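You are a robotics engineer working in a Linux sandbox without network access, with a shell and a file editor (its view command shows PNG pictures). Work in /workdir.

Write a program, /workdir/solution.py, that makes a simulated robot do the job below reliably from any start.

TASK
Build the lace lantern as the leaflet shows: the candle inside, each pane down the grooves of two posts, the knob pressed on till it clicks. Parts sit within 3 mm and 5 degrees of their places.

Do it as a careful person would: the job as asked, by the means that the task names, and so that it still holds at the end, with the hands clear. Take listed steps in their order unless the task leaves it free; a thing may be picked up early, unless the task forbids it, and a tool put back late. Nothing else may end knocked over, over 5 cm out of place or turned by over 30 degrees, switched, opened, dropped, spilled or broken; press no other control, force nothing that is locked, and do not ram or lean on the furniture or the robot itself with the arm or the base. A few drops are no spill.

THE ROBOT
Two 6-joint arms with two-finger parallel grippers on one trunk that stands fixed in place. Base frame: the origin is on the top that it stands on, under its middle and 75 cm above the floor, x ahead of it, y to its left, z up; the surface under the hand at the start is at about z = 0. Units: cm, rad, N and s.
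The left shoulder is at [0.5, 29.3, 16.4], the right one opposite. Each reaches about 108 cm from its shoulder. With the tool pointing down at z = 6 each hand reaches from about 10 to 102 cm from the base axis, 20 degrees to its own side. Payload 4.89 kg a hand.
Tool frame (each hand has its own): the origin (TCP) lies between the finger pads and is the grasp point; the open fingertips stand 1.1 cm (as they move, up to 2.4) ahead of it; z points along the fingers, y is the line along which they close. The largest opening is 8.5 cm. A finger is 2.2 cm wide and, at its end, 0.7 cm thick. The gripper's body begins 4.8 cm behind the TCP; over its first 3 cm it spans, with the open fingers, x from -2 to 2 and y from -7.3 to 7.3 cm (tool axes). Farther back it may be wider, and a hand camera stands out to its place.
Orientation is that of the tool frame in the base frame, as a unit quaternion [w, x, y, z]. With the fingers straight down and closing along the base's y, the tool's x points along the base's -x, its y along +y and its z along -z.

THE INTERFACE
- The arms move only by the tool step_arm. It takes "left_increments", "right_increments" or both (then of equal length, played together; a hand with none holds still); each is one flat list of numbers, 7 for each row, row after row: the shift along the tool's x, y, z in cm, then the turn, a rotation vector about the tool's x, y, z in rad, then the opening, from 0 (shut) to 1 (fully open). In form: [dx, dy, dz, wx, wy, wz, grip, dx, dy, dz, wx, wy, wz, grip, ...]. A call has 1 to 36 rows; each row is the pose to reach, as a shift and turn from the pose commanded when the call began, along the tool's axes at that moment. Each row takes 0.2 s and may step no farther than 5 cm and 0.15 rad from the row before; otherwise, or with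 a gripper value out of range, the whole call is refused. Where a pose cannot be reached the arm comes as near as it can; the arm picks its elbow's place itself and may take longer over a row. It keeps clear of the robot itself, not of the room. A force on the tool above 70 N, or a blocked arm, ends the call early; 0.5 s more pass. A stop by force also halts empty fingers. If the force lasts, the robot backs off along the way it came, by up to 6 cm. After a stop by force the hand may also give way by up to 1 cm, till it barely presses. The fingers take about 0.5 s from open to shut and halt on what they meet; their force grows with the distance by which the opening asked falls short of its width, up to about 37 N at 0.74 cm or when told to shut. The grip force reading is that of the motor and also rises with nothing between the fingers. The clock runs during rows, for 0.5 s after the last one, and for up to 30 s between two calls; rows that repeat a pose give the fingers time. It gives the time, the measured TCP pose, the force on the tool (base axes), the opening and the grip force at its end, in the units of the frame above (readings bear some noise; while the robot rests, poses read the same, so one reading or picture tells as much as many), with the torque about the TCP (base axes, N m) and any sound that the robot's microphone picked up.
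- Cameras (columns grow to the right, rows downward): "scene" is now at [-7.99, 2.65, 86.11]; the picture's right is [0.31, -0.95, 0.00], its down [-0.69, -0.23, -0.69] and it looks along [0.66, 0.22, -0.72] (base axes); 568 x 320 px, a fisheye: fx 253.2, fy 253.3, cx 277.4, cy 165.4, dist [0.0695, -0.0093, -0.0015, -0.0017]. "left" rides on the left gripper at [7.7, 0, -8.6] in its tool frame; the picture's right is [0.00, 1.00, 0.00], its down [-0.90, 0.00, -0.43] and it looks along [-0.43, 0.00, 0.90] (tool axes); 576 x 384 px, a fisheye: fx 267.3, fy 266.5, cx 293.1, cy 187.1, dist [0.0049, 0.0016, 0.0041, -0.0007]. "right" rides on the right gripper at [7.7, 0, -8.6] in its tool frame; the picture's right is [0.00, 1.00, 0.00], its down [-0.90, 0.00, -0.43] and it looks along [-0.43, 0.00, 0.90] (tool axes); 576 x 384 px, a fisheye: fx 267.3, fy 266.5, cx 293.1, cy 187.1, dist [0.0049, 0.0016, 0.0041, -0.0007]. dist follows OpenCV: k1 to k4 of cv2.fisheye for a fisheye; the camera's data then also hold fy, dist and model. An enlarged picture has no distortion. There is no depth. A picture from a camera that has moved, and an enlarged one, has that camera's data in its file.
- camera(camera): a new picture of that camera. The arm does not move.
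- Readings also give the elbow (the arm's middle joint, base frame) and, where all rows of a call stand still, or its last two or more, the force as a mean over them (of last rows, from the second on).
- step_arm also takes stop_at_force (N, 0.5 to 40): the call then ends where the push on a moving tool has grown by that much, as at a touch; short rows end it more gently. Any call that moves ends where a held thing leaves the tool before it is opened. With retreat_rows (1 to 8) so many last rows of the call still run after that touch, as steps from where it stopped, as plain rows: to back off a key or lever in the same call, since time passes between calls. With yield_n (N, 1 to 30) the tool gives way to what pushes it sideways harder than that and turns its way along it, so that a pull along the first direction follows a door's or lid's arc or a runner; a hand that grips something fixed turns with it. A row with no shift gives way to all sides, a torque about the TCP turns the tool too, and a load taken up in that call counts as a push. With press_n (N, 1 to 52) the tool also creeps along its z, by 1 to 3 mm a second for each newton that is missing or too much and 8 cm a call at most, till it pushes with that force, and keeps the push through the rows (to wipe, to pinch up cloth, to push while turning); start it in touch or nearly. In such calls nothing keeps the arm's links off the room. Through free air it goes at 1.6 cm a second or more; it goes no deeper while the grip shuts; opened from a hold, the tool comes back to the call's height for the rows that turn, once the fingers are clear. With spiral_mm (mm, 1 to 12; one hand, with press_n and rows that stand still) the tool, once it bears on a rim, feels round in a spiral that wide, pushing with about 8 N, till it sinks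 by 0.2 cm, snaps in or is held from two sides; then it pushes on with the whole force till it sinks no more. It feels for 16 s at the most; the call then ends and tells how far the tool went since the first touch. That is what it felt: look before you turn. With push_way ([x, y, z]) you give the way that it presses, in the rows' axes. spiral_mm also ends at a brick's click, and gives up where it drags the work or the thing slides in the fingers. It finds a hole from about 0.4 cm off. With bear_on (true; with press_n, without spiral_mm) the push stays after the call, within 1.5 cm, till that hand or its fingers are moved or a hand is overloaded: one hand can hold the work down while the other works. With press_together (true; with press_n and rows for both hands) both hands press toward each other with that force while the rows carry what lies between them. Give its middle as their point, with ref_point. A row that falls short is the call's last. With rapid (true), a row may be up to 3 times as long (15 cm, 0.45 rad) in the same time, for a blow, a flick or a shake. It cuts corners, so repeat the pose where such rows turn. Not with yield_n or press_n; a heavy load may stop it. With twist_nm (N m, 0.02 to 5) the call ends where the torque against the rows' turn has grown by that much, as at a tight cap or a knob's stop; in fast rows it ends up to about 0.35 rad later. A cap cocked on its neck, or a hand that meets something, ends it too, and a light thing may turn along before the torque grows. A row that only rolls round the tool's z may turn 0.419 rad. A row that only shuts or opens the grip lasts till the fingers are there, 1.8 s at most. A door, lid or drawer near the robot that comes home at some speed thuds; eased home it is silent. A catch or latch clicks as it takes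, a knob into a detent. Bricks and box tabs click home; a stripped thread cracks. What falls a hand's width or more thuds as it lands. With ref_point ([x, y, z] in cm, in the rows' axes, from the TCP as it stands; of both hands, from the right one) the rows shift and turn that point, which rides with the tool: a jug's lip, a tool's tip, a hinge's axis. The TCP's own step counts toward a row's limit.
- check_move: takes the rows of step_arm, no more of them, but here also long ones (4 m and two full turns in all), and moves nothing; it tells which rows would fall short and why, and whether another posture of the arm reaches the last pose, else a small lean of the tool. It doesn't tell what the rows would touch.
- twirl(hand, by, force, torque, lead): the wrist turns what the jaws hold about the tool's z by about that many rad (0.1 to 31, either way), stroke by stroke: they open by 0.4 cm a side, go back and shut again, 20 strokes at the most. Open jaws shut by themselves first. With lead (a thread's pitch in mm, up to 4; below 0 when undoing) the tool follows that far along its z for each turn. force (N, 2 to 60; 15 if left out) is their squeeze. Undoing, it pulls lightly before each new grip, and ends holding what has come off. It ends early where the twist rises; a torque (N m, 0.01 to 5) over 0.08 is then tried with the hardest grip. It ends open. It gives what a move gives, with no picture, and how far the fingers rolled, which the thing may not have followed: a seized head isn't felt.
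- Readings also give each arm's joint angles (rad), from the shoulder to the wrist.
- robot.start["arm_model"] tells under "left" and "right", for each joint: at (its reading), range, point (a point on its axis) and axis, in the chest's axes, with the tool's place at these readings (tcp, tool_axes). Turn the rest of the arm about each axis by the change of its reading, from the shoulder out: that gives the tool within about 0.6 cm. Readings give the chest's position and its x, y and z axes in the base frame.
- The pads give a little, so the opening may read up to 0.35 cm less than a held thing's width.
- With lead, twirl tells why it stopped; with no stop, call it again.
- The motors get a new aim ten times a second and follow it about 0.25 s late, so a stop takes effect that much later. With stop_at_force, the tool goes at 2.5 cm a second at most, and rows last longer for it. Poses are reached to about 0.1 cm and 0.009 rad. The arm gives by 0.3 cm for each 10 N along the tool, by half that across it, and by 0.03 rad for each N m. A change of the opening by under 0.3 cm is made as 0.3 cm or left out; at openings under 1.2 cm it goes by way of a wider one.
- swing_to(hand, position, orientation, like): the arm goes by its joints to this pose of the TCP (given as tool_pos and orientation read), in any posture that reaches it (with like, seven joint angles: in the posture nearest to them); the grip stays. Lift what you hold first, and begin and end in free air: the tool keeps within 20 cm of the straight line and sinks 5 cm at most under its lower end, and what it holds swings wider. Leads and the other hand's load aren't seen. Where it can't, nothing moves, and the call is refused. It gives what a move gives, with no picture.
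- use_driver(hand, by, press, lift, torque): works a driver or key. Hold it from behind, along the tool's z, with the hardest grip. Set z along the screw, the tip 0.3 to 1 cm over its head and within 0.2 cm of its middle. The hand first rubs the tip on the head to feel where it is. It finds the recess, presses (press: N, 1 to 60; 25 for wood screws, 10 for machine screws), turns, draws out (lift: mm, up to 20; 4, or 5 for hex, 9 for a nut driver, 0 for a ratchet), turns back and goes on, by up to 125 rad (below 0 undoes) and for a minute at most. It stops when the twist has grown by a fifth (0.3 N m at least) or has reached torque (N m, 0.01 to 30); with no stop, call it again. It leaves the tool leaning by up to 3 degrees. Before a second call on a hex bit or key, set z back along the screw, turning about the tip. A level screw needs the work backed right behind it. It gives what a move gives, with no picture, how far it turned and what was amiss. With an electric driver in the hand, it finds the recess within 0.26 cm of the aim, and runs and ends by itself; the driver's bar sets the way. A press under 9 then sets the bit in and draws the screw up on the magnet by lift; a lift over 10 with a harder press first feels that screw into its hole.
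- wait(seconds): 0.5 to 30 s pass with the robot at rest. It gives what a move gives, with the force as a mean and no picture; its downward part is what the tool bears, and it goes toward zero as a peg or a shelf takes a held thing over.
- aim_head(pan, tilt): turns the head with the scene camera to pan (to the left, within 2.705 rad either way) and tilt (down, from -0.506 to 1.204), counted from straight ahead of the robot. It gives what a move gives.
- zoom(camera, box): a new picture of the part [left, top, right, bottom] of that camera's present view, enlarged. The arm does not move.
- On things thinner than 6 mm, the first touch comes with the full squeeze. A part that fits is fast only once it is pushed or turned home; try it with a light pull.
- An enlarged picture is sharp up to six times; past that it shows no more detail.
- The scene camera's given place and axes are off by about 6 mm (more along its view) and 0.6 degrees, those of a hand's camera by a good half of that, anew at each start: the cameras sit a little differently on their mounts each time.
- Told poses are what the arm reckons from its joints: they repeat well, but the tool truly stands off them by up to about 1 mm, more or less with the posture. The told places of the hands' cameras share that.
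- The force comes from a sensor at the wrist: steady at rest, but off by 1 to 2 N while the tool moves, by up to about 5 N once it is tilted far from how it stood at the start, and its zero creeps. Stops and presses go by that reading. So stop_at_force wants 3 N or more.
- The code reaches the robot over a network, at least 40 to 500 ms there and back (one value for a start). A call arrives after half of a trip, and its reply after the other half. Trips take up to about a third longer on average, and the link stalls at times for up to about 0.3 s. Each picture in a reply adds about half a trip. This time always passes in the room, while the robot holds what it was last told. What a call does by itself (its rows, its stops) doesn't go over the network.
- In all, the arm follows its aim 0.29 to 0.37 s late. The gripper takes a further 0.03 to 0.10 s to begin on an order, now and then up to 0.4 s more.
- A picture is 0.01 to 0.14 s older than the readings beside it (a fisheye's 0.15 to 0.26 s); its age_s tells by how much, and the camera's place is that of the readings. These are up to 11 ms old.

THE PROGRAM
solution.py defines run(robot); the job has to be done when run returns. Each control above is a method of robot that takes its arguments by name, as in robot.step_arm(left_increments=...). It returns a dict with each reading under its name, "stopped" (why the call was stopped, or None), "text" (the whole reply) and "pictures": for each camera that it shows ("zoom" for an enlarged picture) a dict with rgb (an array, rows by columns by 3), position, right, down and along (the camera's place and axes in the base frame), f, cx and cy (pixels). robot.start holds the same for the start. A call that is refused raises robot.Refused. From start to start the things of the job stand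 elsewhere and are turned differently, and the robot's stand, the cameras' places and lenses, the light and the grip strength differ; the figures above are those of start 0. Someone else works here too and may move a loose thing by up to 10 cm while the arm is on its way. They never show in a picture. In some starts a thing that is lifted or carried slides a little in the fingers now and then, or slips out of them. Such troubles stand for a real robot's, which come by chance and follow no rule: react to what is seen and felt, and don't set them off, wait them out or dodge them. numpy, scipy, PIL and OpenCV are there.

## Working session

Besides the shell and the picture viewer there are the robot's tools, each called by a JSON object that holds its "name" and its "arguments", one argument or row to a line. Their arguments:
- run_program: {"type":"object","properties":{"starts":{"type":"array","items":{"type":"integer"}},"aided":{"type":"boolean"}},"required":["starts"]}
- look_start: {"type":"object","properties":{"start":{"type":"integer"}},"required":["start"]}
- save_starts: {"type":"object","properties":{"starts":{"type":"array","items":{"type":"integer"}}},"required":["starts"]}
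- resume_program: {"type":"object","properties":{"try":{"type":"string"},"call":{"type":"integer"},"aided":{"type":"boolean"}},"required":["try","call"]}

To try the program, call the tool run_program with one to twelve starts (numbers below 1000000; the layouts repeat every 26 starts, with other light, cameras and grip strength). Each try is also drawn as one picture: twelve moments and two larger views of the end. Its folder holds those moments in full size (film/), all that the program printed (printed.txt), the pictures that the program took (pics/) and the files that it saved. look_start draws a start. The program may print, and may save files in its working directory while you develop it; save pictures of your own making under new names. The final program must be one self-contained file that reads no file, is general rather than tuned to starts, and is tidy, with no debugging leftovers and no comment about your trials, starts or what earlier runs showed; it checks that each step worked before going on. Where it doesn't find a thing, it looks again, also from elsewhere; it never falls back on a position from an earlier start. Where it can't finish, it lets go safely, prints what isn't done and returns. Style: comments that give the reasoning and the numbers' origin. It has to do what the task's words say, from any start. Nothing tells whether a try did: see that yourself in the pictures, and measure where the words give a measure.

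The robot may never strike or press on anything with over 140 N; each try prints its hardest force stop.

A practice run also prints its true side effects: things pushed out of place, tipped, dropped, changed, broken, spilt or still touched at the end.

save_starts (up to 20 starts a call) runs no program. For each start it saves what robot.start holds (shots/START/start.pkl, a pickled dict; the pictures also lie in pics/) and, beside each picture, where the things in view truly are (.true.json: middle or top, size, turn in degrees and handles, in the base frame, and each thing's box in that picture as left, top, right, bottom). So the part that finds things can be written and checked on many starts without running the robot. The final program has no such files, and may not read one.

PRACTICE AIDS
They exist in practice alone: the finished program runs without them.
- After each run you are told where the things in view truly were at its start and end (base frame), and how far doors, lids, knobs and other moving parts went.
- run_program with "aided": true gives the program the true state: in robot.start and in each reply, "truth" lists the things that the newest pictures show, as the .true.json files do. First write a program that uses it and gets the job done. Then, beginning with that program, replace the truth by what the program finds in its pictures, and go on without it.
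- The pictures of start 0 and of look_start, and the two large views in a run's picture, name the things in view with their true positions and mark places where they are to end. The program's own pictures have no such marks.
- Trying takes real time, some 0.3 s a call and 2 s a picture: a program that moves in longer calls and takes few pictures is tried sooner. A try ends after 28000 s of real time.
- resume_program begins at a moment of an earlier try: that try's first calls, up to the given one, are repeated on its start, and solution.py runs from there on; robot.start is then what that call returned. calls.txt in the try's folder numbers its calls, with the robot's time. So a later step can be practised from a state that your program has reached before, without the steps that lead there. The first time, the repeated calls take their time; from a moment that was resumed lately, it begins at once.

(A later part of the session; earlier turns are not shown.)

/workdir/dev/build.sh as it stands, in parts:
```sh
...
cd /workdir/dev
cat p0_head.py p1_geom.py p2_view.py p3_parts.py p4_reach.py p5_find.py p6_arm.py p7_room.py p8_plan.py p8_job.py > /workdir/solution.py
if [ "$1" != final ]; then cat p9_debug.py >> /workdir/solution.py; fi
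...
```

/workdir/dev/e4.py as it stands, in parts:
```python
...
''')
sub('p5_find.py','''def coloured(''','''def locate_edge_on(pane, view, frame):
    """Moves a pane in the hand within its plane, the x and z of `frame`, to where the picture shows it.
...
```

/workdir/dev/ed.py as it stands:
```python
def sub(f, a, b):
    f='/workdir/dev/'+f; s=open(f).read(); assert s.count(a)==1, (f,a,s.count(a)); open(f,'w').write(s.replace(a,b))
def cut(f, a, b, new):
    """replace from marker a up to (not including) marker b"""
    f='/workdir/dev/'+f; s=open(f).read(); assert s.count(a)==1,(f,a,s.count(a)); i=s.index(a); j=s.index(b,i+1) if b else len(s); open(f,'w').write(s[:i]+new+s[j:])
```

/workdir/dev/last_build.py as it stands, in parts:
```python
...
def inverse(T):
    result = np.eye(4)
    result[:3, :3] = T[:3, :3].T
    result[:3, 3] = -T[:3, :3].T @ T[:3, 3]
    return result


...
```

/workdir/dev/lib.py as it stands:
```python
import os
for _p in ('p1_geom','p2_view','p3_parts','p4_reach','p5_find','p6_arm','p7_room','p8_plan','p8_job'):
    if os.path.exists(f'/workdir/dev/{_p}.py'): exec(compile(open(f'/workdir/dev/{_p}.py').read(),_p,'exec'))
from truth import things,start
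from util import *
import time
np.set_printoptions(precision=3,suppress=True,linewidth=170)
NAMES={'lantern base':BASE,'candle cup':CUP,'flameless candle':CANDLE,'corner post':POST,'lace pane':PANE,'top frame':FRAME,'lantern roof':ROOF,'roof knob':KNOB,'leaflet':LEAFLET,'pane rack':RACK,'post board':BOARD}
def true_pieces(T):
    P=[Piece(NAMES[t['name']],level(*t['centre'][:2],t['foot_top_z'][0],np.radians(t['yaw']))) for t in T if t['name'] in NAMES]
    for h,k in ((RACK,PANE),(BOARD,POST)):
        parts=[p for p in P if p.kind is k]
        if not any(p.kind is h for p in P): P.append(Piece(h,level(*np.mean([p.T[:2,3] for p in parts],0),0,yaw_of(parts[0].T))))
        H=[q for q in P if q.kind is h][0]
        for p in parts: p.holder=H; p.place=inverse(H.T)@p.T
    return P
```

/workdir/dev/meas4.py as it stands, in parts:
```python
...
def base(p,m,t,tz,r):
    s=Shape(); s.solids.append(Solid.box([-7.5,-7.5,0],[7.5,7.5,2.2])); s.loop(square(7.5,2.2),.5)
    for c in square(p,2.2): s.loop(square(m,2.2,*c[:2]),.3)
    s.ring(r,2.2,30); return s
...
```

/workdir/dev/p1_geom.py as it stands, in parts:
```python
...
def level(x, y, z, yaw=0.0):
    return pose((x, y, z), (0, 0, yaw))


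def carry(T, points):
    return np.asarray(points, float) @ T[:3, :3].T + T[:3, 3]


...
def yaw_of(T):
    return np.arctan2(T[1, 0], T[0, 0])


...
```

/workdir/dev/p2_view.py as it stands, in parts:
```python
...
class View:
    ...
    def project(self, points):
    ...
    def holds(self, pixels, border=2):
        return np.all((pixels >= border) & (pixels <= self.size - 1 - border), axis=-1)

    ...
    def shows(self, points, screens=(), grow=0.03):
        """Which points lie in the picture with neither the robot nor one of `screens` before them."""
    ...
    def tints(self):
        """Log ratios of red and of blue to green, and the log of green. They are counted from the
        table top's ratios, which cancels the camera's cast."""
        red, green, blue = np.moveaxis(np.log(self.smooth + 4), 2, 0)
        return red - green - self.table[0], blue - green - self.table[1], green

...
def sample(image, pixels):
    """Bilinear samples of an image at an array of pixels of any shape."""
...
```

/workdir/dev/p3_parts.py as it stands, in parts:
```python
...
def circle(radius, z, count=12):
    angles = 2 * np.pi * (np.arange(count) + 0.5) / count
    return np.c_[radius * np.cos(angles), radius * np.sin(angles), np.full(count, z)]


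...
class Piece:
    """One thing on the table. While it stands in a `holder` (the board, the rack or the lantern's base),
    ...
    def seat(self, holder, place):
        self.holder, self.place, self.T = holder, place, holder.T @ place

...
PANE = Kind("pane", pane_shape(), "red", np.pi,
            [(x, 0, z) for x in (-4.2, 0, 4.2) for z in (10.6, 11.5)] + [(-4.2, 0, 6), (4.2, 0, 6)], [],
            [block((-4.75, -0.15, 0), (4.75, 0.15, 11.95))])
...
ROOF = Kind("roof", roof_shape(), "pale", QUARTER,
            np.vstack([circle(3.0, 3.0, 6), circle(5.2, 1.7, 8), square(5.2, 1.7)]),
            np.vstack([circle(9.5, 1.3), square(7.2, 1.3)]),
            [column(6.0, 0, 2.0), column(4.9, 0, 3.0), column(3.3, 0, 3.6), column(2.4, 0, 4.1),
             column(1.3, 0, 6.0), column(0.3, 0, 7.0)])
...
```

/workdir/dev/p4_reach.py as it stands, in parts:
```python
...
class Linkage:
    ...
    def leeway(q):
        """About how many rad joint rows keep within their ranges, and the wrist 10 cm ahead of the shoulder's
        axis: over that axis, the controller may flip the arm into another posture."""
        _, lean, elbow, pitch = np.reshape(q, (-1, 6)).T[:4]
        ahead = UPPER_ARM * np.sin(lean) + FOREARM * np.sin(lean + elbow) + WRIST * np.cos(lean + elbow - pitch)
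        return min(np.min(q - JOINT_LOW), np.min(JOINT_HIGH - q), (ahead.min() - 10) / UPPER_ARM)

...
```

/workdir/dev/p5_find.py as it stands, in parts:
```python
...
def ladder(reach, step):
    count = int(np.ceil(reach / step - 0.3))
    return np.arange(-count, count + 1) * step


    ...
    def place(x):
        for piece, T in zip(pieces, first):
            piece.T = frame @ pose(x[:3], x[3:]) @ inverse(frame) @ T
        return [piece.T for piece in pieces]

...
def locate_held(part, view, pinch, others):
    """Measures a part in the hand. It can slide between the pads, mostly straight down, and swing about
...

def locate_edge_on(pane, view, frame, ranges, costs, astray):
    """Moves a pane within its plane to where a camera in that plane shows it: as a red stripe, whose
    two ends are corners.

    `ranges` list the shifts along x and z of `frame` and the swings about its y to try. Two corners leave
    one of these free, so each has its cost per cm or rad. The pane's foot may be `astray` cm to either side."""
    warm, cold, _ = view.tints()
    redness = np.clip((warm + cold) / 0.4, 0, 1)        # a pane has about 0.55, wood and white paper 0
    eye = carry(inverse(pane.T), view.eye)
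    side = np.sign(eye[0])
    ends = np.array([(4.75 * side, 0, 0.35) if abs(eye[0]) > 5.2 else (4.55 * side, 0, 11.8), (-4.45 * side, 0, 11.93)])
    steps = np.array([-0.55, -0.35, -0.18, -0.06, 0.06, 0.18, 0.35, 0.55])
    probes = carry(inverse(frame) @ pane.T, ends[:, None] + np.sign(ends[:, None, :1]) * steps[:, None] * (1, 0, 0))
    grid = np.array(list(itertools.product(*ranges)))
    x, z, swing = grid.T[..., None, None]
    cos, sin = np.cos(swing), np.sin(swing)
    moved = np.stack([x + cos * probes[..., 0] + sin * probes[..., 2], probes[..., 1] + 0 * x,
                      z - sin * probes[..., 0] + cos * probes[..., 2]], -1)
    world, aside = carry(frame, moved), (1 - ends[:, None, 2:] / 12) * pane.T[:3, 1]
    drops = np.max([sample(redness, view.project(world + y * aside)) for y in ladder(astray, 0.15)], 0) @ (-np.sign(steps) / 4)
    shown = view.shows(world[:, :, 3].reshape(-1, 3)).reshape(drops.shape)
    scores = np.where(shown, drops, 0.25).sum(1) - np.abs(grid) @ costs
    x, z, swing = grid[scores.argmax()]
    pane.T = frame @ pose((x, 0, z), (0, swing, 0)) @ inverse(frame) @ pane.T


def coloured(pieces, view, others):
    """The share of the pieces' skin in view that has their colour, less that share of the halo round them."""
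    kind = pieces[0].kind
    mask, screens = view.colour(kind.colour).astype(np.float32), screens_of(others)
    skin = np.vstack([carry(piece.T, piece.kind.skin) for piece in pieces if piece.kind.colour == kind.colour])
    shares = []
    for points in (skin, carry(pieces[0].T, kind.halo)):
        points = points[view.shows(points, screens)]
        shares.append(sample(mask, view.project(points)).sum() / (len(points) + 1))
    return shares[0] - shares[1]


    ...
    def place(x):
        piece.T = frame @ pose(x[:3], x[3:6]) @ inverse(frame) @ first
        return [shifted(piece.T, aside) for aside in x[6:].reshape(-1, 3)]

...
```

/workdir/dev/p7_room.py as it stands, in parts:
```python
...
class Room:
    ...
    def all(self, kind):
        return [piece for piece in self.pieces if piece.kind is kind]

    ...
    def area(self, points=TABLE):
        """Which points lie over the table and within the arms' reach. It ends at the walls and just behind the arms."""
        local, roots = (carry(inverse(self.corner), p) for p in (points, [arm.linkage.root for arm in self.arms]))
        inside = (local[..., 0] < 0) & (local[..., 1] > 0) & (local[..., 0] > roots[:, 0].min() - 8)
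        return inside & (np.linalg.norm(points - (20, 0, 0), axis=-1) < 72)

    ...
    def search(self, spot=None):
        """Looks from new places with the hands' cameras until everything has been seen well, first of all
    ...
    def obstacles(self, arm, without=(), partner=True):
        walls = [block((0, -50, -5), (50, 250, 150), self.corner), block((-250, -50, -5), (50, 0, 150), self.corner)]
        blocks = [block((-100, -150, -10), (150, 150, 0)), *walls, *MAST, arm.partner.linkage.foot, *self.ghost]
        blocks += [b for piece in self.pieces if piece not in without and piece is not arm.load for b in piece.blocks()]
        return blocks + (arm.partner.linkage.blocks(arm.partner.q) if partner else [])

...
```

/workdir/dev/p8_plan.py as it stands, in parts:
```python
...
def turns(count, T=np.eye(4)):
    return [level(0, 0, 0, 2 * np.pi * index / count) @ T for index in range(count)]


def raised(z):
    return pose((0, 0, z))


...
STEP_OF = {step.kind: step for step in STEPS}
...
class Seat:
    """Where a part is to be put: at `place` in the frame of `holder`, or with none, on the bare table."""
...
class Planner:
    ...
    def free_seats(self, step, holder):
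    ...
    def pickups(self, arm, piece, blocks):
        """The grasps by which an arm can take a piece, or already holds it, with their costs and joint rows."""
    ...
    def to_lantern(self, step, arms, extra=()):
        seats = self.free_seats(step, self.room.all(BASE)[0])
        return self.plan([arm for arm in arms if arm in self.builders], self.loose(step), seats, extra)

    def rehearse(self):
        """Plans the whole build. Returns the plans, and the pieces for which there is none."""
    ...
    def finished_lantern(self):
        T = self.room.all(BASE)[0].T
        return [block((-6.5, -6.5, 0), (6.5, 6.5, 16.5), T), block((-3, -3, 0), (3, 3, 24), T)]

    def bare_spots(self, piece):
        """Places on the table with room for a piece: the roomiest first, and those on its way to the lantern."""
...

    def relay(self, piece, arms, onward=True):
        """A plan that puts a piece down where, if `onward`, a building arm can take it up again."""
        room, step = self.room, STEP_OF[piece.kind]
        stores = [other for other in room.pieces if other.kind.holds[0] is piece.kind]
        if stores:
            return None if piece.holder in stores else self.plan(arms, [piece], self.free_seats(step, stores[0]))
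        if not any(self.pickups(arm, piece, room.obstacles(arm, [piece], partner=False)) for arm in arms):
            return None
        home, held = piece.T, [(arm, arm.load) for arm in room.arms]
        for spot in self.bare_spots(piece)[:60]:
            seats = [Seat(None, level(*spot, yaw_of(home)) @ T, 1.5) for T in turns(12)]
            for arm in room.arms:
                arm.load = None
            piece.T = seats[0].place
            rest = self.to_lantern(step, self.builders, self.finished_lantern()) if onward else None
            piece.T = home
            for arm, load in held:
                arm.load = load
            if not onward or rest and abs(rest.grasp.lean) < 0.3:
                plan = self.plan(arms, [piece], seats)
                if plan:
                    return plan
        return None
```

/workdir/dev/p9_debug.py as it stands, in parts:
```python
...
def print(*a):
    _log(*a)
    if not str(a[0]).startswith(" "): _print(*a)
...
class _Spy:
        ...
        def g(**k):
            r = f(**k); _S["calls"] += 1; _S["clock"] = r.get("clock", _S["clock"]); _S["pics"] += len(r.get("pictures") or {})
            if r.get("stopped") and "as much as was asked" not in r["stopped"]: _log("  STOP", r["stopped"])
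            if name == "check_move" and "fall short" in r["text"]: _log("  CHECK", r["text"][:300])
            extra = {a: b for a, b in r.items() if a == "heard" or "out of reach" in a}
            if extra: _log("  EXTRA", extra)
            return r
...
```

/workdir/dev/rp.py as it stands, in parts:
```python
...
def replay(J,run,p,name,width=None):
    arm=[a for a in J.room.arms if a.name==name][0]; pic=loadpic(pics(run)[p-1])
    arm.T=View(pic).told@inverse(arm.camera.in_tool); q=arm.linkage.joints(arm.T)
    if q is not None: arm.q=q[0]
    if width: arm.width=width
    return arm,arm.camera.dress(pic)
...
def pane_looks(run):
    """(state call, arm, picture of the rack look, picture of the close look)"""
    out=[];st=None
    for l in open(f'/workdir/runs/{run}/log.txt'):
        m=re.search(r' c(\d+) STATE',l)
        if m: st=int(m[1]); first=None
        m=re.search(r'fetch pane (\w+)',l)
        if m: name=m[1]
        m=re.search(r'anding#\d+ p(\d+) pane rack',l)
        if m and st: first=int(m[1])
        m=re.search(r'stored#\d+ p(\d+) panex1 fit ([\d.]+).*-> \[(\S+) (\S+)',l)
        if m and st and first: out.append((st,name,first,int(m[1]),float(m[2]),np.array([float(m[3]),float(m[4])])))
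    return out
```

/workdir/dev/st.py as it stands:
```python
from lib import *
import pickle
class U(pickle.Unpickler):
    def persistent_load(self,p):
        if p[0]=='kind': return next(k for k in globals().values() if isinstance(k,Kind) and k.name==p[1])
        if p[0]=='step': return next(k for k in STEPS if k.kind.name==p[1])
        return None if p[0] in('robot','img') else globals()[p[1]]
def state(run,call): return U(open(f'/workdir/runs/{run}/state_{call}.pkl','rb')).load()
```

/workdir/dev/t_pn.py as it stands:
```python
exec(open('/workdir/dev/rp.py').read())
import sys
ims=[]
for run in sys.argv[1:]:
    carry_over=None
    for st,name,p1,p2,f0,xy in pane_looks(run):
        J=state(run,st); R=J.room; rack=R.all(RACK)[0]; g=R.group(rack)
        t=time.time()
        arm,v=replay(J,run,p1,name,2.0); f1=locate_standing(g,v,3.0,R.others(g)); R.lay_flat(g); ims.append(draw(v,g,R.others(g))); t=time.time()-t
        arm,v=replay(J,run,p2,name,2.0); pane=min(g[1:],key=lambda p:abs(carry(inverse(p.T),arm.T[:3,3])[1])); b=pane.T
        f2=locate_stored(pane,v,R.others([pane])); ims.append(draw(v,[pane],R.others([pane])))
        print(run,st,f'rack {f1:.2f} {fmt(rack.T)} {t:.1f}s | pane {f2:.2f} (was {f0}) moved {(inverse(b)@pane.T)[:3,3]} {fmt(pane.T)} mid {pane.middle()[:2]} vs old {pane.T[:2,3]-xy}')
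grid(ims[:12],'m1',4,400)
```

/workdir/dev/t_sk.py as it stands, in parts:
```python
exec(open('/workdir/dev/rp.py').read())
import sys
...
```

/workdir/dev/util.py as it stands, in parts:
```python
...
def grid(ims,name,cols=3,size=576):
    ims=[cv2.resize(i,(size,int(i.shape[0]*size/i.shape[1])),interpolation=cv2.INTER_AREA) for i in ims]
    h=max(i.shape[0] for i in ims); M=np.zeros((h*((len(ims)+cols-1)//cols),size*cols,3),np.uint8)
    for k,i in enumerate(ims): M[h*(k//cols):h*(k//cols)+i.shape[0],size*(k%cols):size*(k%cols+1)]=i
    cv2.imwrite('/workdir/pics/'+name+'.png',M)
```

View /workdir/pics/m1.png

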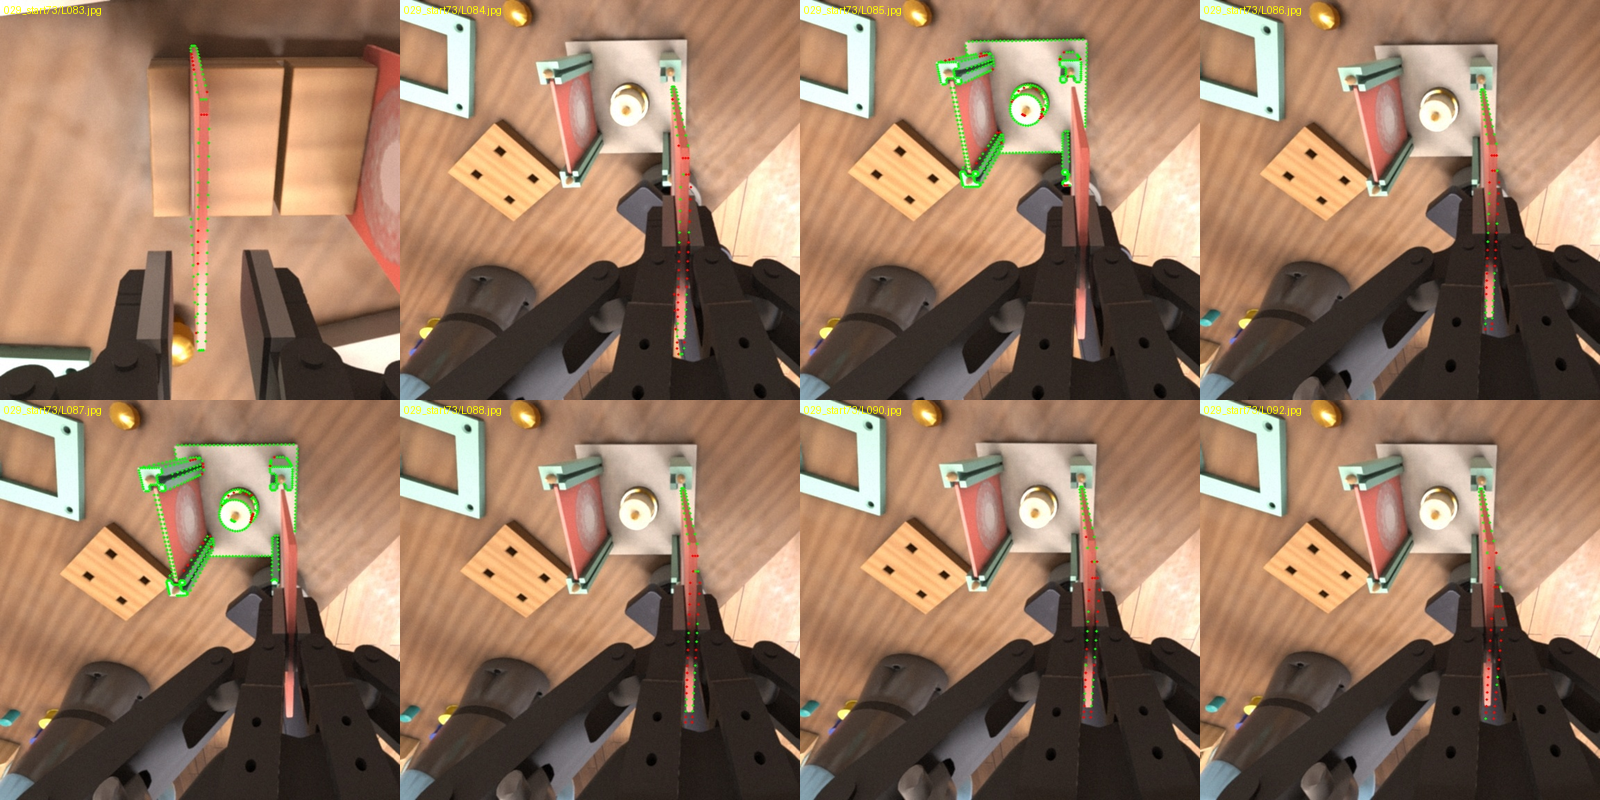

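```bash
cd /workdir/dev; cat > t_x.py <<'E'
exec(open('/workdir/dev/rp.py').read())
run='029_start73'
J=state(run,190); R=J.room; step=STEP_OF[PANE]; g=step.upright[0]
ims=[]
for p in (70,71,73):
    arm,v=replay(J,run,p,'right',0.27)
    pane=Piece(PANE,arm.T@inverse(g.T))
    warm,cold,_=v.tints(); red=np.clip((warm+cold)/0.4,0,1)
    eye=carry(inverse(pane.T),v.eye); side=np.sign(eye[0]); print('eye',eye)
    xs=np.arange(3.4,6.2,0.2); pts=carry(pane.T,[(-x*side,0,11.93) for x in xs]); u=v.project(pts)
    print(' x   ',xs); print(' red ',sample(red,u).round(2)); print(' show',v.shows(pts).astype(int)); print(sample(v.smooth,u).T.round())
    im=v.rgb[:,:,::-1].copy()
    for a in u[::2]: cv2.circle(im,(int(a[0]),int(a[1])),1,(0,255,0),-1)
    c=u[6].astype(int); sl=np.s_[max(c[1]-80,0):c[1]+80,max(c[0]-80,0):c[0]+80]
    ims+=[im[sl],cv2.cvtColor((red*255).astype(np.uint8),cv2.COLOR_GRAY2BGR)[sl]]
grid(ims,'m1',6,260)
E
python3 t_x.py
```

```text
eye [-7.915 -0.559 19.227]
 x    [3.4 3.6 3.8 4.  4.2 4.4 4.6 4.8 5.  5.2 5.4 5.6 5.8 6. ]
 red  [0.4  0.33 0.26 0.24 0.34 0.45 0.22 0.2  0.18 0.04 0.02 0.   0.   0.17]
 show [1 1 1 1 1 1 1 1 1 1 1 0 0 0]
[[253. 254. 255. 255. 241.  95.  95. 109. 129. 153. 181. 202.  98.  37.]
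 [186. 192. 197. 200. 185.  78.  85.  95. 105. 124. 141. 157.  74.  28.]
 [168. 173. 177. 180. 171.  81.  88.  93.  98. 106. 116. 124.  57.  24.]]
eye [-7.915 -0.559 19.227]
 x    [3.4 3.6 3.8 4.  4.2 4.4 4.6 4.8 5.  5.2 5.4 5.6 5.8 6. ]
 red  [0.57 0.47 0.43 0.38 0.42 0.46 0.22 0.19 0.22 0.2  0.2  0.19 0.13 0.1 ]
 show [1 1 1 1 1 1 1 1 1 1 1 0 0 0]
[[254. 254. 255. 254. 236.  91.  86.  85.  85.  87.  87.  88.  50.  34.]
 [173. 181. 185. 189. 176.  75.  81.  80.  80.  82.  82.  83.  45.  26.]
 [156. 163. 167. 172. 164.  79.  87.  86.  87.  88.  89.  90.  46.  23.]]
eye [-7.915 -0.559 19.227]
 x    [3.4 3.6 3.8 4.  4.2 4.4 4.6 4.8 5.  5.2 5.4 5.6 5.8 6. ]
 red  [0.64 0.59 0.53 0.46 0.46 0.43 0.25 0.19 0.13 0.2  0.26 0.22 0.2  0.11]
 show [1 1 1 1 1 1 1 1 1 1 1 0 0 0]
[[254. 255. 254. 255. 231.  85.  77.  76.  79.  80.  79.  80.  50.  34.]
 [167. 173. 176. 182. 169.  72.  71.  72.  75.  76.  74.  75.  44.  26.]
 [150. 156. 159. 164. 156.  76.  78.  78.  80.  81.  80.  81.  45.  22.]]
```

View /workdir/pics/m1.png

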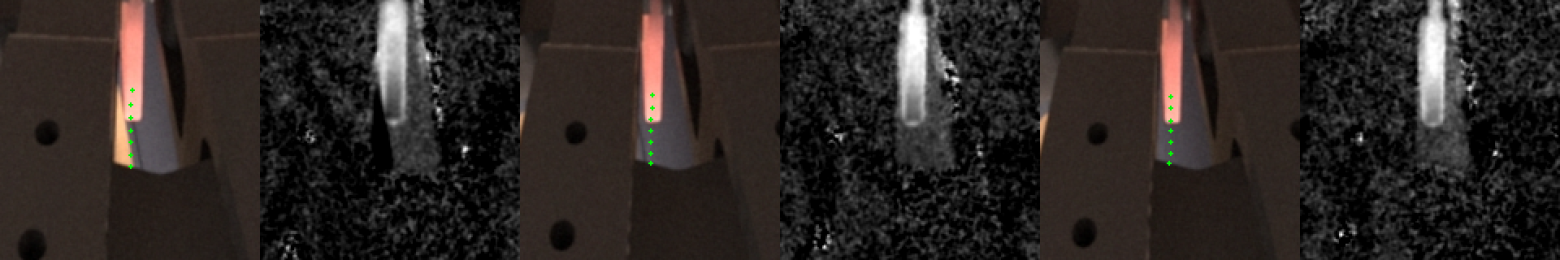

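```bash
cd /workdir/runs; grep -v "e_held\|low_up\|touched\|faces\|confirm\|stored" 029_start84/log.txt | grep -n "roof\|STATE\|Trying" | head -40 | cut -c1-150; cat ../dev/t_rp.py ../dev/t_plan.py
```

```text
5:   3.1 c7 scan scene missing ['leaflet', 'base', 'frame', 'pane rack', 'post board', 'roof', 'candle', 'cup', 'knob']
16:   3.1 c14   anding#8 p13 roofx1 fit 0.33 col 0.55 d [1.12 1.46 0.01] [   0.    0. -166.] -> [44.04 69.76 0.01 yaw 11.1 tilt 0.0]
17:   3.1 c14    try roof scene fit 0.33 plain True at [44.04 69.76]
20:  11.7 c17 scan left missing ['frame', 'roof', 'cup', 'knob']
29:  11.7 c23   anding#14 p20 roofx1 fit 0.18 col 0.24 d [1.77 1.25 0.  ] [  0.   0. -46.] -> [42.92 70.14 0.00 yaw 11.1 tilt 0.0]
30:  11.7 c23    try roof left fit 0.18 plain False at [42.92 70.14]
31:  17.5 c25 scan right missing ['roof', 'cup', 'knob']
34:  17.5 c28   anding#16 p23 roofx1 fit 0.82 col 0.95 d [ 0.08 -0.1   0.15] [  0.   0. 114.] -> [30.13 -59.02 0.15 yaw 47.8 tilt 0.0]
35:  17.5 c28    try roof right fit 0.82 plain True at [ 30.13 -59.02]
47:  51.5 c46 STATE cup
52:  91.0 c69 STATE candle
57: 124.8 c90 STATE post
61: 157.2 c111 STATE post
65: 190.7 c132 STATE post
69: 220.3 c153 STATE post
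73: 257.2 c176 STATE pane
77: 301.4 c199 STATE pane
81: 342.6 c222 STATE pane
85: 383.5 c245 STATE pane
89: 422.5 c268 STATE frame
98: 434.0 c279 Trying again: the frame isn't where it was.
99: 434.0 c279 STATE frame
104: 464.4 c300 STATE roof
105: 464.4 c300 Trying again: no arm can bring the roof to the lantern.
106: 464.4 c300 STATE roof
107: 464.4 c300 Trying again: no arm can bring the roof to the lantern.
108: 464.4 c300 STATE roof
109: 464.4 c300 Trying again: no arm can bring the roof to the lantern.
110: 464.4 c300 STATE roof
111: 464.4 c300 Trying again: no arm can bring the roof to the lantern.
112: 464.4 c300 STATE roof
113: 464.4 c300 Trying again: no arm can bring the roof to the lantern.
114: 464.4 c300 STATE roof
115: 464.4 c300 Trying again: no arm can bring the roof to the lantern.
116: 464.4 c300 STATE roof
117: 464.4 c300 Trying again: no arm can bring the roof to the lantern.
118: 464.4 c300 STATE roof
119: 464.4 c300 Trying again: no arm can bring the roof to the lantern.
120: 464.4 c300 Stopped: no arm can bring the roof to the lantern.
121: 477.1 c302 Not built in: roof, knob.
exec(open('/workdir/dev/rp.py').read())
import sys,os
for run in sys.argv[1:]:
    call=max(int(f[6:-4]) for f in os.listdir('/workdir/runs/'+run) if f.startswith('state_'))
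    J=state(run,call); R=J.room; P=J.planner; P.failed=[]; step=J.next_step(); piece=P.loose(step)[0]
    if not piece.kind.period: piece.T=piece.T@level(0,0,0,np.arctan2(piece.T[2,1],piece.T[2,0]))
    t=time.time(); G=step.grasps(piece.T)
    print(run,call,piece.kind.name,fmt(piece.T),'grasps',len(G),sorted({round(float(g.lean),1) for g in G}),[ (a.name,[round(float(g.lean),1) for g,c,r in P.pickups(a,piece,R.obstacles(a,[piece],partner=False))]) for a in R.arms])
    p=P.to_lantern(step,R.arms); how='direct'
    if not p: p=P.relay(piece,R.arms); how='relay'
    print('   ',how,p and (p.arm.name,round(p.grasp.lean,2),round(fingertip(step.width)-p.grasp.reach,2),fmt(piece.T@p.grasp.T),fmt(p.seat.pose()),fmt(p.seat.pose()@p.grasp.T)),f'{time.time()-t:.0f}s')
exec(open('/workdir/dev/lib.py').read())
import sys
class Fake:
    def __init__(s,n): s.start=start(n)
def setup(s):
    J=Job(Fake(s)); R=J.room; R.pieces=true_pieces(things(s)); R.missing=[]
    if not R.all(CANDLE): R.pieces.append(Piece(CANDLE,level(12,28,0)))
    v=R.head.wide; free=uncovered(v,R.pieces)
    R.wood+=sample((2*v.colour('wood')-1).astype(np.float32)*free,v.project(TABLE))*(TABLE[...,0]>0); R.corner=table_corner(R.wood)
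    return J,R
if __name__=='__main__':
  for s in (list(map(int,sys.argv[1:])) or range(26)):
    t=time.time(); J,R=setup(s); b=R.all(BASE)[0]
    P=J.planner
    P.builders=[a for a in R.arms if np.linalg.norm((b.T[:3,3]-a.linkage.root)[:2])>32.3]
    plans,awk=P.rehearse()
    out=f'{s} '+''.join(a.name[0] for a in P.builders)+' '+' '.join(p.step.kind.name[:2]+p.arm.name[0].upper()+(f'{np.pi-tilt_of(p.grasp.T):.2f}' if tilt_of(p.grasp.T)<3.1 else '') for p in plans)
    for pc in awk:
        p=P.relay(pc,R.arms)
        out+=f' | {pc.kind.name} {pc.T[:2,3]} -> '+(f'{p.arm.name} {p.seat.place[:2,3]} lean {np.pi-tilt_of(p.grasp.T):.2f}' if p else 'NONE')
        if p: p.piece.T=p.seat.pose()
    print(out,f'{time.time()-t:.0f}s',flush=True)
```

```bash
cd /workdir/dev; sed -n 36,48p ../runs/029_start84/log.txt | cut -c1-150; cat > t_x.py <<'E'
exec(open('/workdir/dev/rp.py').read())
J=state('029_start84',46); R=J.room; P=J.planner
print([a.name for a in P.builders],[a.q for a in R.arms], R.corner[:2,3], np.degrees(yaw_of(R.corner)))
roof=R.all(ROOF)[0]
t=time.time(); plans,awk=P.rehearse(); print([p.kind.name for p in awk],time.time()-t, [(p.arm.name,p.grasp.lean,p.arm.linkage.leeway(p.path)) for p in plans if p.piece is roof])
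for a in R.arms: print(a.name,[(g.lean,round(c,1)) for g,c,r in P.pickups(a,roof,R.obstacles(a,[roof],partner=False))])
t=time.time(); p=P.relay(roof,R.arms); print(p and (p.arm.name,p.seat.place[:2,3]),time.time()-t)
print(np.array(P.bare_spots(roof))[:70,:2].tolist())
import pickle
im=np.clip(R.wood*40+128,0,255).astype(np.uint8); im=cv2.cvtColor(im,cv2.COLOR_GRAY2BGR); im[~R.area(),0]=255
cv2.imwrite('/workdir/pics/m1.png',cv2.resize(im[::-1,::-1],None,fx=2,fy=2))
E
python3 t_x.py
```

```text
  17.5 c29   anding#17 p24 knobx1 fit 0.59 col 0.92 d [-0.07 -0.02 -0.02] [0. 0. 0.] -> [33.93 -46.02 -0.02 yaw 0.0 tilt 0.0]
  17.5 c29    try knob right fit 0.59 plain True at [ 33.93 -46.02]
  17.5 c29 scan scene missing ['cup']
  31.3 c34 scan right missing ['cup']
  34.6 c37 scan left missing ['cup']
  34.6 c39   anding#18 p28 cupx1 fit 0.35 col 0.84 d [-0.23  0.26  0.  ] [0. 0. 0.] -> [13.27 48.26 0.00 yaw 0.0 tilt 0.0]
  34.6 c39    try cup left fit 0.35 plain False at [13.27 48.26]
  34.6 c39 scan scene missing ['cup']
  39.4 c42 scan right missing ['cup']
  39.4 c44   anding#19 p31 cupx1 fit 0.70 col 0.94 d [-0.45  0.35 -0.06] [0. 0. 0.] -> [9.55 3.85 -0.06 yaw 0.0 tilt 0.0]
  39.4 c44    try cup right fit 0.70 plain True at [9.55 3.85]
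  51.5 c46 STATE cup
  51.5 c46 fetch cup left [9.88 4.04 2.88 yaw 30.0 tilt 14.3]
['left'] [array([0.735, 0.192, 1.244, 1.23 , 1.278, 0.799]), array([ 1.799, -0.449,  1.649,  1.197,  1.571,  2.489])] [ 90.055 -67.757] 12.0
['roof'] 1.5941157341003418 []
left []
right [(0, np.float64(0.7)), (-0.25, np.float64(6.6)), (0.25, np.float64(4.6)), (-0.5, np.float64(12.4)), (0.5, np.float64(8.3)), (0.8, np.float64(12.8)), (0, np.float64(1.0)), (-0.25, np.float64(7.1)), (0.25, np.float64(6.4)), (0, np.float64(1.5)), (-0.25, np.float64(7.4)), (0, np.float64(0.7)), (-0.25, np.float64(6.0)), (0.25, np.float64(5.9)), (-0.5, np.float64(12.0)), (-0.8, np.float64(19.5)), (0, np.float64(0.7)), (-0.25, np.float64(6.6)), (0.25, np.float64(4.6)), (-0.5, np.float64(12.3)), (0.5, np.float64(8.4)), (-0.8, np.float64(19.2)), (0, np.float64(0.7)), (-0.25, np.float64(8.4)), (0.25, np.float64(4.0)), (0, np.float64(0.7)), (0.25, np.float64(4.0)), (0.5, np.float64(11.7)), (0, np.float64(0.7)), (-0.25, np.float64(7.9)), (0.25, np.float64(4.0)), (0.5, np.float64(8.0)), (0.8, np.float64(12.8))]
None 0.622136116027832
[[16.0, -62.5], [13.5, -62.5], [16.0, -65.0], [51.0, -47.5], [43.5, -60.0], [46.0, -57.5], [16.0, -67.5], [51.0, -45.0], [51.0, -50.0], [48.5, -55.0], [51.0, -52.5], [46.0, -60.0], [43.5, -62.5], [48.5, -57.5], [53.5, -47.5], [18.5, -70.0], [51.0, -55.0], [53.5, -50.0], [16.0, -70.0], [46.0, -62.5], [48.5, -60.0], [43.5, -65.0], [53.5, -52.5], [51.0, -57.5], [53.5, -45.0], [56.0, -47.5], [48.5, -52.5], [56.0, -45.0], [53.5, -55.0], [56.0, -50.0], [48.5, -62.5], [46.0, -65.0], [51.0, -60.0], [43.5, -67.5], [56.0, -52.5], [53.5, -57.5], [58.5, -45.0], [16.0, -60.0], [58.5, -47.5], [48.5, -65.0], [51.0, -62.5], [56.0, -55.0], [53.5, -60.0], [58.5, -50.0], [56.0, -57.5], [58.5, -52.5], [61.0,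 -45.0], [53.5, -62.5], [61.0, -47.5], [58.5, -55.0], [56.0, -60.0], [61.0, -50.0], [58.5, -57.5], [61.0, -52.5], [63.5, -45.0], [61.0, -55.0], [58.5, -60.0], [63.5, -47.5], [63.5, -50.0], [61.0, -57.5], [63.5, -52.5], [66.0, -45.0], [63.5, -55.0], [48.5, -50.0], [66.0, -47.5], [66.0, -50.0], [66.0, -52.5], [48.5, -45.0], [68.5, -45.0], [66.0, -55.0]]
```

View /workdir/pics/m1.png

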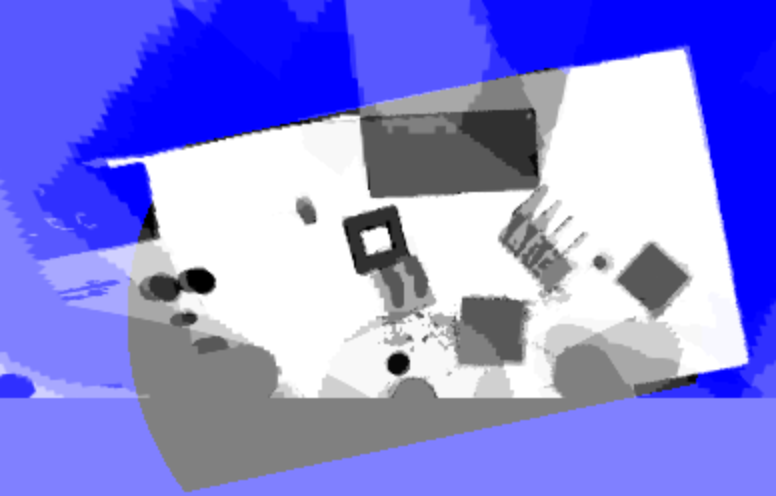

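```bash
cd /workdir/dev; cat > e1.py <<'E'
from ed import *
cut('p8_plan.py','    def relay(self',None,'''    def handy_spots(self, piece):
        """The bare spots from which a building arm can take a piece on; last those where its hand has to lean much."""
        arms, home, awkward = self.room.arms, piece.T, []
        loads = [arm.load for arm in arms]
        for spot in self.bare_spots(piece):
            piece.T, arms[0].load, arms[1].load = level(*spot, yaw_of(home)), None, None
            rest = self.to_lantern(STEP_OF[piece.kind], self.builders, self.finished_lantern())
            piece.T, arms[0].load, arms[1].load = home, *loads
            if rest and abs(rest.grasp.lean) < 0.3:
                yield spot
            elif rest:
                awkward.append(spot)
        yield from awkward

    def relay(self, piece, arms, onward=True):
        """A plan that puts a piece down where, if `onward`, a building arm can take it up again."""
        room, step = self.room, STEP_OF[piece.kind]
        stores = [other for other in room.pieces if other.kind.holds[0] is piece.kind]
        if stores:
            return None if piece.holder in stores else self.plan(arms, [piece], self.free_seats(step, stores[0]))
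        if not any(self.pickups(arm, piece, room.obstacles(arm, [piece], partner=False)) for arm in arms):
            return None
        for spot in itertools.islice(self.handy_spots(piece) if onward else self.bare_spots(piece), 80):
            plan = self.plan(arms, [piece], [Seat(None, level(*spot, yaw_of(piece.T)) @ T, 1.5) for T in turns(12)])
            if plan:
                return plan
        return None
''')
sub('p5_find.py','''    redness = np.clip((warm + cold) / 0.4, 0, 1)        # a pane has about 0.55, wood and white paper 0
''','''    # The sum is 0.22 on a pane, 0.1 if that is overexposed, and 0 on wood. Greys may reach 0.1, but aren't warm.
    redness = np.clip((warm + cold - 0.02) / 0.14, 0, 1) * np.clip((warm + 0.22) / 0.12, 0, 1)
''')
sub('p5_find.py','np.where(shown, drops, 0.25)','np.where(shown, drops, 0.35)')
E
python3 e1.py; python3 t_x.py | head -5 | cut -c1-200; cat > t_hp.py <<'E'
exec(open('/workdir/dev/rp.py').read())
import sys
# replay held-pane looks: each from the nominal hold; compare with the height told by the touch
src=open('/workdir/dev/old4/p5_find.py').read(); i=src.index('def locate_edge_on'); new=locate_edge_on; exec(src[i:src.index('def coloured')]); old=locate_edge_on
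rows=[]
for f in sorted(sum((glob.glob(f'/workdir/runs/{p}*/log.txt') for p in sys.argv[1:]),[])):
    run=f.split('/')[-2]; looks=[]; st=None
    for l in open(f):
        m=re.search(r' c(\d+) STATE',l)
        if m: st=int(m[1])
        m=re.search(r'deliver pane (\w+) to base.*tilt (\S+)\]',l)
        if m: name,looks,rise,lean=m[1],[],0,float(m[2])
        m=re.search(r'e_held#\d+ p(\d+) panex1 .* d \[\s*(\S+)\s+(\S+)\s+(\S+?)\s*\]',l)
        if m: looks.append(int(m[1])); rise-=float(m[4])
        m=re.search(r'touched pane proud (\S+)',l)
        if m and len(looks)==2 and lean<1:
            J=state(run,st); g=STEP_OF[PANE].upright[0]; true=rise-float(m[1]); out=[]
            for locate_edge_on in (old,new):
                for p in looks:
                    arm,v=replay(J,run,p,name,0.27); pane=Piece(PANE,arm.T@inverse(g.T)); z=pane.T.copy()
                    fit=locate_held(pane,v,arm.T@raised(g.reach),[]); d=(inverse(z)@pane.T); out+=[d[2,3]-true,d[0,3],fit]
            rows.append(out)
            if max(abs(out[3]),abs(out[9]),abs(out[6]))>0.25 or abs(true)>0.3: print(run,st,f'true {true:.2f}',np.round(out,2),flush=True)
rows=np.array(rows); print(len(rows),'mean',rows.mean(0).round(2),'\nstd',rows.std(0).round(2))
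E
timeout 550 python3 t_hp.py 029
```

```text
['left'] [array([0.735, 0.192, 1.244, 1.23 , 1.278, 0.799]), array([ 1.799, -0.449,  1.649,  1.197,  1.571,  2.489])] [ 90.055 -67.757] 12.0
['roof'] 1.5899980068206787 []
left []
right [(0, np.float64(0.7)), (-0.25, np.float64(6.6)), (0.25, np.float64(4.6)), (-0.5, np.float64(12.4)), (0.5, np.float64(8.3)), (0.8, np.float64(12.8)), (0, np.float64(1.0)), (-0.25, np.float64(7.1)
('right', array([ 48.5, -42.5])) 1.0909051895141602
029_start71 247 true -0.06 [ 0.31 -0.13  0.64  0.02 -0.08  0.71  0.31 -0.13  0.64  0.02 -0.08  0.71]
029_start74 159 true -0.71 [ 0.73 -0.09  0.66  0.72 -0.06  0.66  0.73 -0.09  0.66  0.72 -0.06  0.66]
029_start75 164 true -1.31 [ 0.1  -0.11  0.57  0.08 -0.08  0.6   0.1  -0.11  0.57  0.08 -0.08  0.6 ]
029_start75 210 true -0.75 [ 0.01 -0.04  0.62  0.05 -0.04  0.62  0.01 -0.04  0.62  0.05 -0.04  0.62]
029_start78 190 true -0.59 [ 0.09 -0.05  0.65  0.06 -0.04  0.67  0.09 -0.05  0.65  0.06 -0.04  0.67]
44 mean [ 0.08 -0.04  0.66  0.07 -0.04  0.67  0.08 -0.04  0.66  0.07 -0.04  0.67] 
std [0.11 0.06 0.05 0.1  0.05 0.05 0.11 0.06 0.05 0.1  0.05 0.05]
```

```bash
cd /workdir/dev; timeout 500 python3 t_pn.py 028_start77 029_start73 028_start63 029_start78 028_start66 | cut -c1-230 | sed 's/\[[^]]*yaw[^]]*\]//g'
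```

```text
028_start77 177 rack 0.68  3.2s | pane 0.71 (was 0.7) moved [ 0.927 -0.008  0.044]  mid [ 11.605 -13.693] vs old [ 0.017 -0.077]
028_start77 200 rack 0.68  2.4s | pane 0.71 (was 0.71) moved [ 0.02  -0.017  0.141]  mid [  7.564 -12.324] vs old [ 0.039 -0.039]
028_start77 223 rack 0.69  1.9s | pane 0.53 (was 0.71) moved [-3.125 -0.005  0.017]  mid [ 17.944 -22.381] vs old [-0.923 -3.001]
028_start77 246 rack 0.67  1.3s | pane 0.57 (was 0.52) moved [-0.022  0.063  0.036]  mid [ 14.281 -18.804] vs old [-0.075 -0.319]
029_start73 167 rack 0.63  3.0s | pane 0.37 (was 0.6) moved [-3.611 -0.069  0.064]  mid [ 35.43  -22.274] vs old [ 1.964 -2.817]
029_start73 190 rack 0.64  2.4s | pane 0.42 (was 0.62) moved [-3.365 -0.101 -0.014]  mid [ 39.189 -19.798] vs old [ 1.938 -2.83 ]
028_start63 198 rack 0.60  3.1s | pane 0.65 (was 0.65) moved [ 0.035 -0.081  0.013]  mid [ 15.055 -24.731] vs old [0.188 0.022]
028_start63 225 rack 0.59  2.5s | pane 0.65 (was 0.65) moved [ 0.139 -0.023 -0.01 ]  mid [ 19.458 -25.77 ] vs old [ 0.168 -0.003]
028_start63 248 rack 0.62  2.0s | pane 0.68 (was 0.68) moved [ 0.154 -0.002  0.032]  mid [ 23.938 -26.739] vs old [0.203 0.001]
028_start63 271 rack 0.71  1.4s | pane 0.59 (was 0.59) moved [-0.024 -0.022  0.092]  mid [ 28.327 -27.839] vs old [ 0.213 -0.043]
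029_start78 190 rack 0.69  3.1s | pane 0.80 (was 0.8) moved [ 0.23  -0.002  0.024]  mid [ 38.165 -23.978] vs old [-0.038 -0.034]
029_start78 213 rack 0.71  2.6s | pane 0.78 (was 0.78) moved [ 0.135  0.01  -0.004]  mid [ 34.581 -26.569] vs old [-0.04  -0.032]
029_start78 236 rack 0.72  1.9s | pane 0.76 (was 0.76) moved [ 0.171 -0.061  0.089]  mid [ 30.955 -29.201] vs old [-0.006 -0.011]
029_start78 259 rack 0.75  1.3s | pane 0.75 (was 0.75) moved [ 0.127 -0.095  0.076]  mid [ 27.298 -31.851] vs old [-0.037 -0.022]
028_start66 161 rack 0.71  3.2s | pane 0.73 (was 0.73) moved [ 0.04  -0.024  0.082]  mid [ 41.909 -27.369] vs old [-0.    -0.045]
028_start66 184 rack 0.72  2.5s | pane 0.79 (was 0.79) moved [ 0.02  -0.067  0.104]  mid [ 46.414 -27.722] vs old [ 0.022 -0.065]
028_start66 207 rack 0.75  1.9s | pane 0.80 (was 0.8) moved [ 0.018 -0.031  0.09 ]  mid [ 37.416 -27.005] vs old [-0.028 -0.044]
028_start66 230 rack 0.74  1.3s | pane 0.80 (was 0.8) moved [ 0.185 -0.188  0.025]  mid [ 32.926 -26.632] vs old [-0.033 -0.064]
```

```bash
cd /workdir/dev; cat > e1.py <<'E'
from ed import *
sub('p5_find.py','''    # The sum is 0.22 on a pane, 0.1 if that is overexposed, and 0 on wood. Greys may reach 0.1, but aren't warm.
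    redness = np.clip((warm + cold - 0.02) / 0.14, 0, 1) * np.clip((warm + 0.22) / 0.12, 0, 1)
''','''    redness = np.clip((warm + cold) / 0.4, 0, 1)        # a pane has about 0.55, wood and white paper 0
''')
cut('p5_find.py','''    drops = np.max([sample(redness''','''    x, z, swing = grid[scores.argmax()]''','''    reds = np.max([sample(redness, view.project(world + y * aside)) for y in ladder(astray, 0.15)], 0)
    # Glare can leave the stripe little redder than its background, so any step in colour counts as well.
    step = np.linalg.norm(np.moveaxis(sample(view.smooth, view.project(world[:, :, 2:6])), 2, 3) @ (1, 1, -1, -1), axis=2) / 2
    drops = reds @ (-np.sign(steps) / 4) + 0.3 * step / (step + 40)
    shown = view.shows(world[:, :, 3].reshape(-1, 3)).reshape(drops.shape)
    scores = np.where(shown, drops, 0.25).sum(1) - np.abs(grid) @ costs
''')
E
python3 e1.py; sed -i 's/^src=open.*$//; s/for locate_edge_on in (old,new):/for _ in (0,):/; s/max(abs(out\[3\]),abs(out\[9\]),abs(out\[6\]))/max(abs(out[3]),abs(out[0]))/' t_hp.py; (timeout 550 python3 t_hp.py 029 028 > /tmp/hp.txt 2>&1 &) ; timeout 500 python3 t_pn.py 028_start77 029_start73 028_start63 029_start78 028_start66 026_start25 029_start81 029_start84| cut -c1-230 | sed 's/\[[^]]*yaw[^]]*\]//g'; sleep 20; cat /tmp/hp.txt
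```

```text
028_start77 177 rack 0.68  3.9s | pane 0.70 (was 0.7) moved [-0.046 -0.022  0.068]  mid [ 11.614 -13.659] vs old [ 0.034 -0.018]
028_start77 200 rack 0.68  3.4s | pane 0.71 (was 0.71) moved [ 0.032 -0.017  0.134]  mid [  7.566 -12.316] vs old [ 0.042 -0.027]
028_start77 223 rack 0.69  2.8s | pane 0.71 (was 0.71) moved [ 0.036 -0.012  0.003]  mid [ 18.914 -19.376] vs old [0.047 0.004]
028_start77 246 rack 0.67  1.7s | pane 0.52 (was 0.52) moved [0.31  0.032 0.084]  mid [ 14.4   -18.468] vs old [0.058 0.01 ]
029_start73 167 rack 0.65  4.1s | pane 0.60 (was 0.6) moved [-0.034  0.043  0.062]  mid [ 33.555 -19.386] vs old [0.056 0.054]
029_start73 190 rack 0.64  3.1s | pane 0.62 (was 0.62) moved [ 0.042 -0.069 -0.009]  mid [ 37.349 -16.931] vs old [0.081 0.017]
028_start63 198 rack 0.60  3.5s | pane 0.65 (was 0.65) moved [ 0.052 -0.081  0.029]  mid [ 15.054 -24.734] vs old [0.187 0.016]
028_start63 225 rack 0.60  3.6s | pane 0.65 (was 0.65) moved [ 0.018 -0.024 -0.01 ]  mid [ 19.458 -25.77 ] vs old [ 0.167 -0.003]
028_start63 248 rack 0.64  2.1s | pane 0.68 (was 0.68) moved [ 0.038 -0.005  0.044]  mid [ 23.938 -26.739] vs old [0.203 0.001]
028_start63 271 rack 0.71  1.8s | pane 0.59 (was 0.59) moved [-0.028 -0.022  0.088]  mid [ 28.327 -27.839] vs old [ 0.213 -0.043]
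029_start78 190 rack 0.70  3.3s | pane 0.80 (was 0.8) moved [ 0.101 -0.006  0.026]  mid [ 38.165 -23.978] vs old [-0.037 -0.034]
029_start78 213 rack 0.72  2.8s | pane 0.78 (was 0.78) moved [-0.003  0.01  -0.005]  mid [ 34.581 -26.569] vs old [-0.04  -0.032]
029_start78 236 rack 0.74  2.2s | pane 0.76 (was 0.76) moved [ 0.044 -0.06   0.095]  mid [ 30.955 -29.201] vs old [-0.006 -0.011]
029_start78 259 rack 0.77  1.8s | pane 0.75 (was 0.75) moved [-0.008 -0.086  0.082]  mid [ 27.298 -31.851] vs old [-0.037 -0.023]
028_start66 161 rack 0.71  3.8s | pane 0.73 (was 0.73) moved [ 0.032 -0.024  0.074]  mid [ 41.909 -27.369] vs old [-0.    -0.044]
028_start66 184 rack 0.72  3.2s | pane 0.79 (was 0.79) moved [-0.007 -0.068  0.085]  mid [ 46.414 -27.724] vs old [ 0.022 -0.067]
028_start66 207 rack 0.75  2.3s | pane 0.80 (was 0.8) moved [ 0.01  -0.031  0.083]  mid [ 37.416 -27.004] vs old [-0.028 -0.044]
028_start66 230 rack 0.74  1.5s | pane 0.80 (was 0.8) moved [ 0.157 -0.189 -0.005]  mid [ 32.926 -26.631] vs old [-0.033 -0.063]
026_start25 190 rack 0.66  3.9s | pane 0.64 (was 0.51) moved [ 0.005 -0.026  0.002]  mid [ 14.468 -18.737] vs old [ 0.847 -1.6  ]
026_start25 221 rack 0.69  3.0s | pane 0.67 (was 0.51) moved [ 0.068 -0.062  0.102]  mid [  6.384 -11.89 ] vs old [ 0.188 -2.706]
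026_start25 359 rack 0.67  2.0s | pane 0.46 (was 0.48) moved [0.431 0.131 0.052]  mid [  9.65  -13.013] vs old [ 0.256 -1.05 ]
026_start25 383 rack 0.70  1.5s | pane 0.62 (was 0.61) moved [-0.001 -0.05   0.033]  mid [ 16.751 -18.608] vs old [0.063 0.005]
029_start81 161 rack 0.65  4.0s | pane 0.70 (was 0.7) moved [-0.008 -0.009 -0.002]  mid [ 26.842 -28.298] vs old [-0.073  0.024]
029_start81 184 rack 0.67  2.8s | pane 0.71 (was 0.71) moved [-0.039 -0.006  0.014]  mid [ 31.05  -26.717] vs old [-0.12   0.031]
029_start81 207 rack 0.76  2.2s | pane 0.76 (was 0.76) moved [-0.013 -0.025 -0.054]  mid [ 35.306 -25.161] vs old [-0.079  0.057]
029_start81 230 rack 0.73  1.9s | pane 0.67 (was 0.66) moved [-0.022 -0.01   0.055]  mid [ 22.634 -29.834] vs old [-0.093  0.029]
029_start84 176 rack 0.71  3.6s | pane 0.72 (was 0.73) moved [ 0.014  0.062 -0.016]  mid [ 41.227 -24.877] vs old [-0.004  0.05 ]
029_start84 199 rack 0.72  2.9s | pane 0.71 (was 0.7) moved [ 0.007  0.019 -0.023]  mid [ 38.011 -27.981] vs old [0.025 0.065]
029_start84 222 rack 0.73  2.0s | pane 0.70 (was 0.7) moved [ 0.023  0.038 -0.006]  mid [ 34.733 -31.088] vs old [0.011 0.097]
029_start84 245 rack 0.74  1.4s | pane 0.67 (was 0.67) moved [-0.026 -0.006  0.108]  mid [ 31.496 -34.226] vs old [0.034 0.089]
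028_start65 190 true -0.77 [ 0.04 -0.02  0.71  0.04 -0.01  0.69]
029_start74 159 true -0.71 [0.69 0.01 0.69 0.68 0.01 0.69]
```

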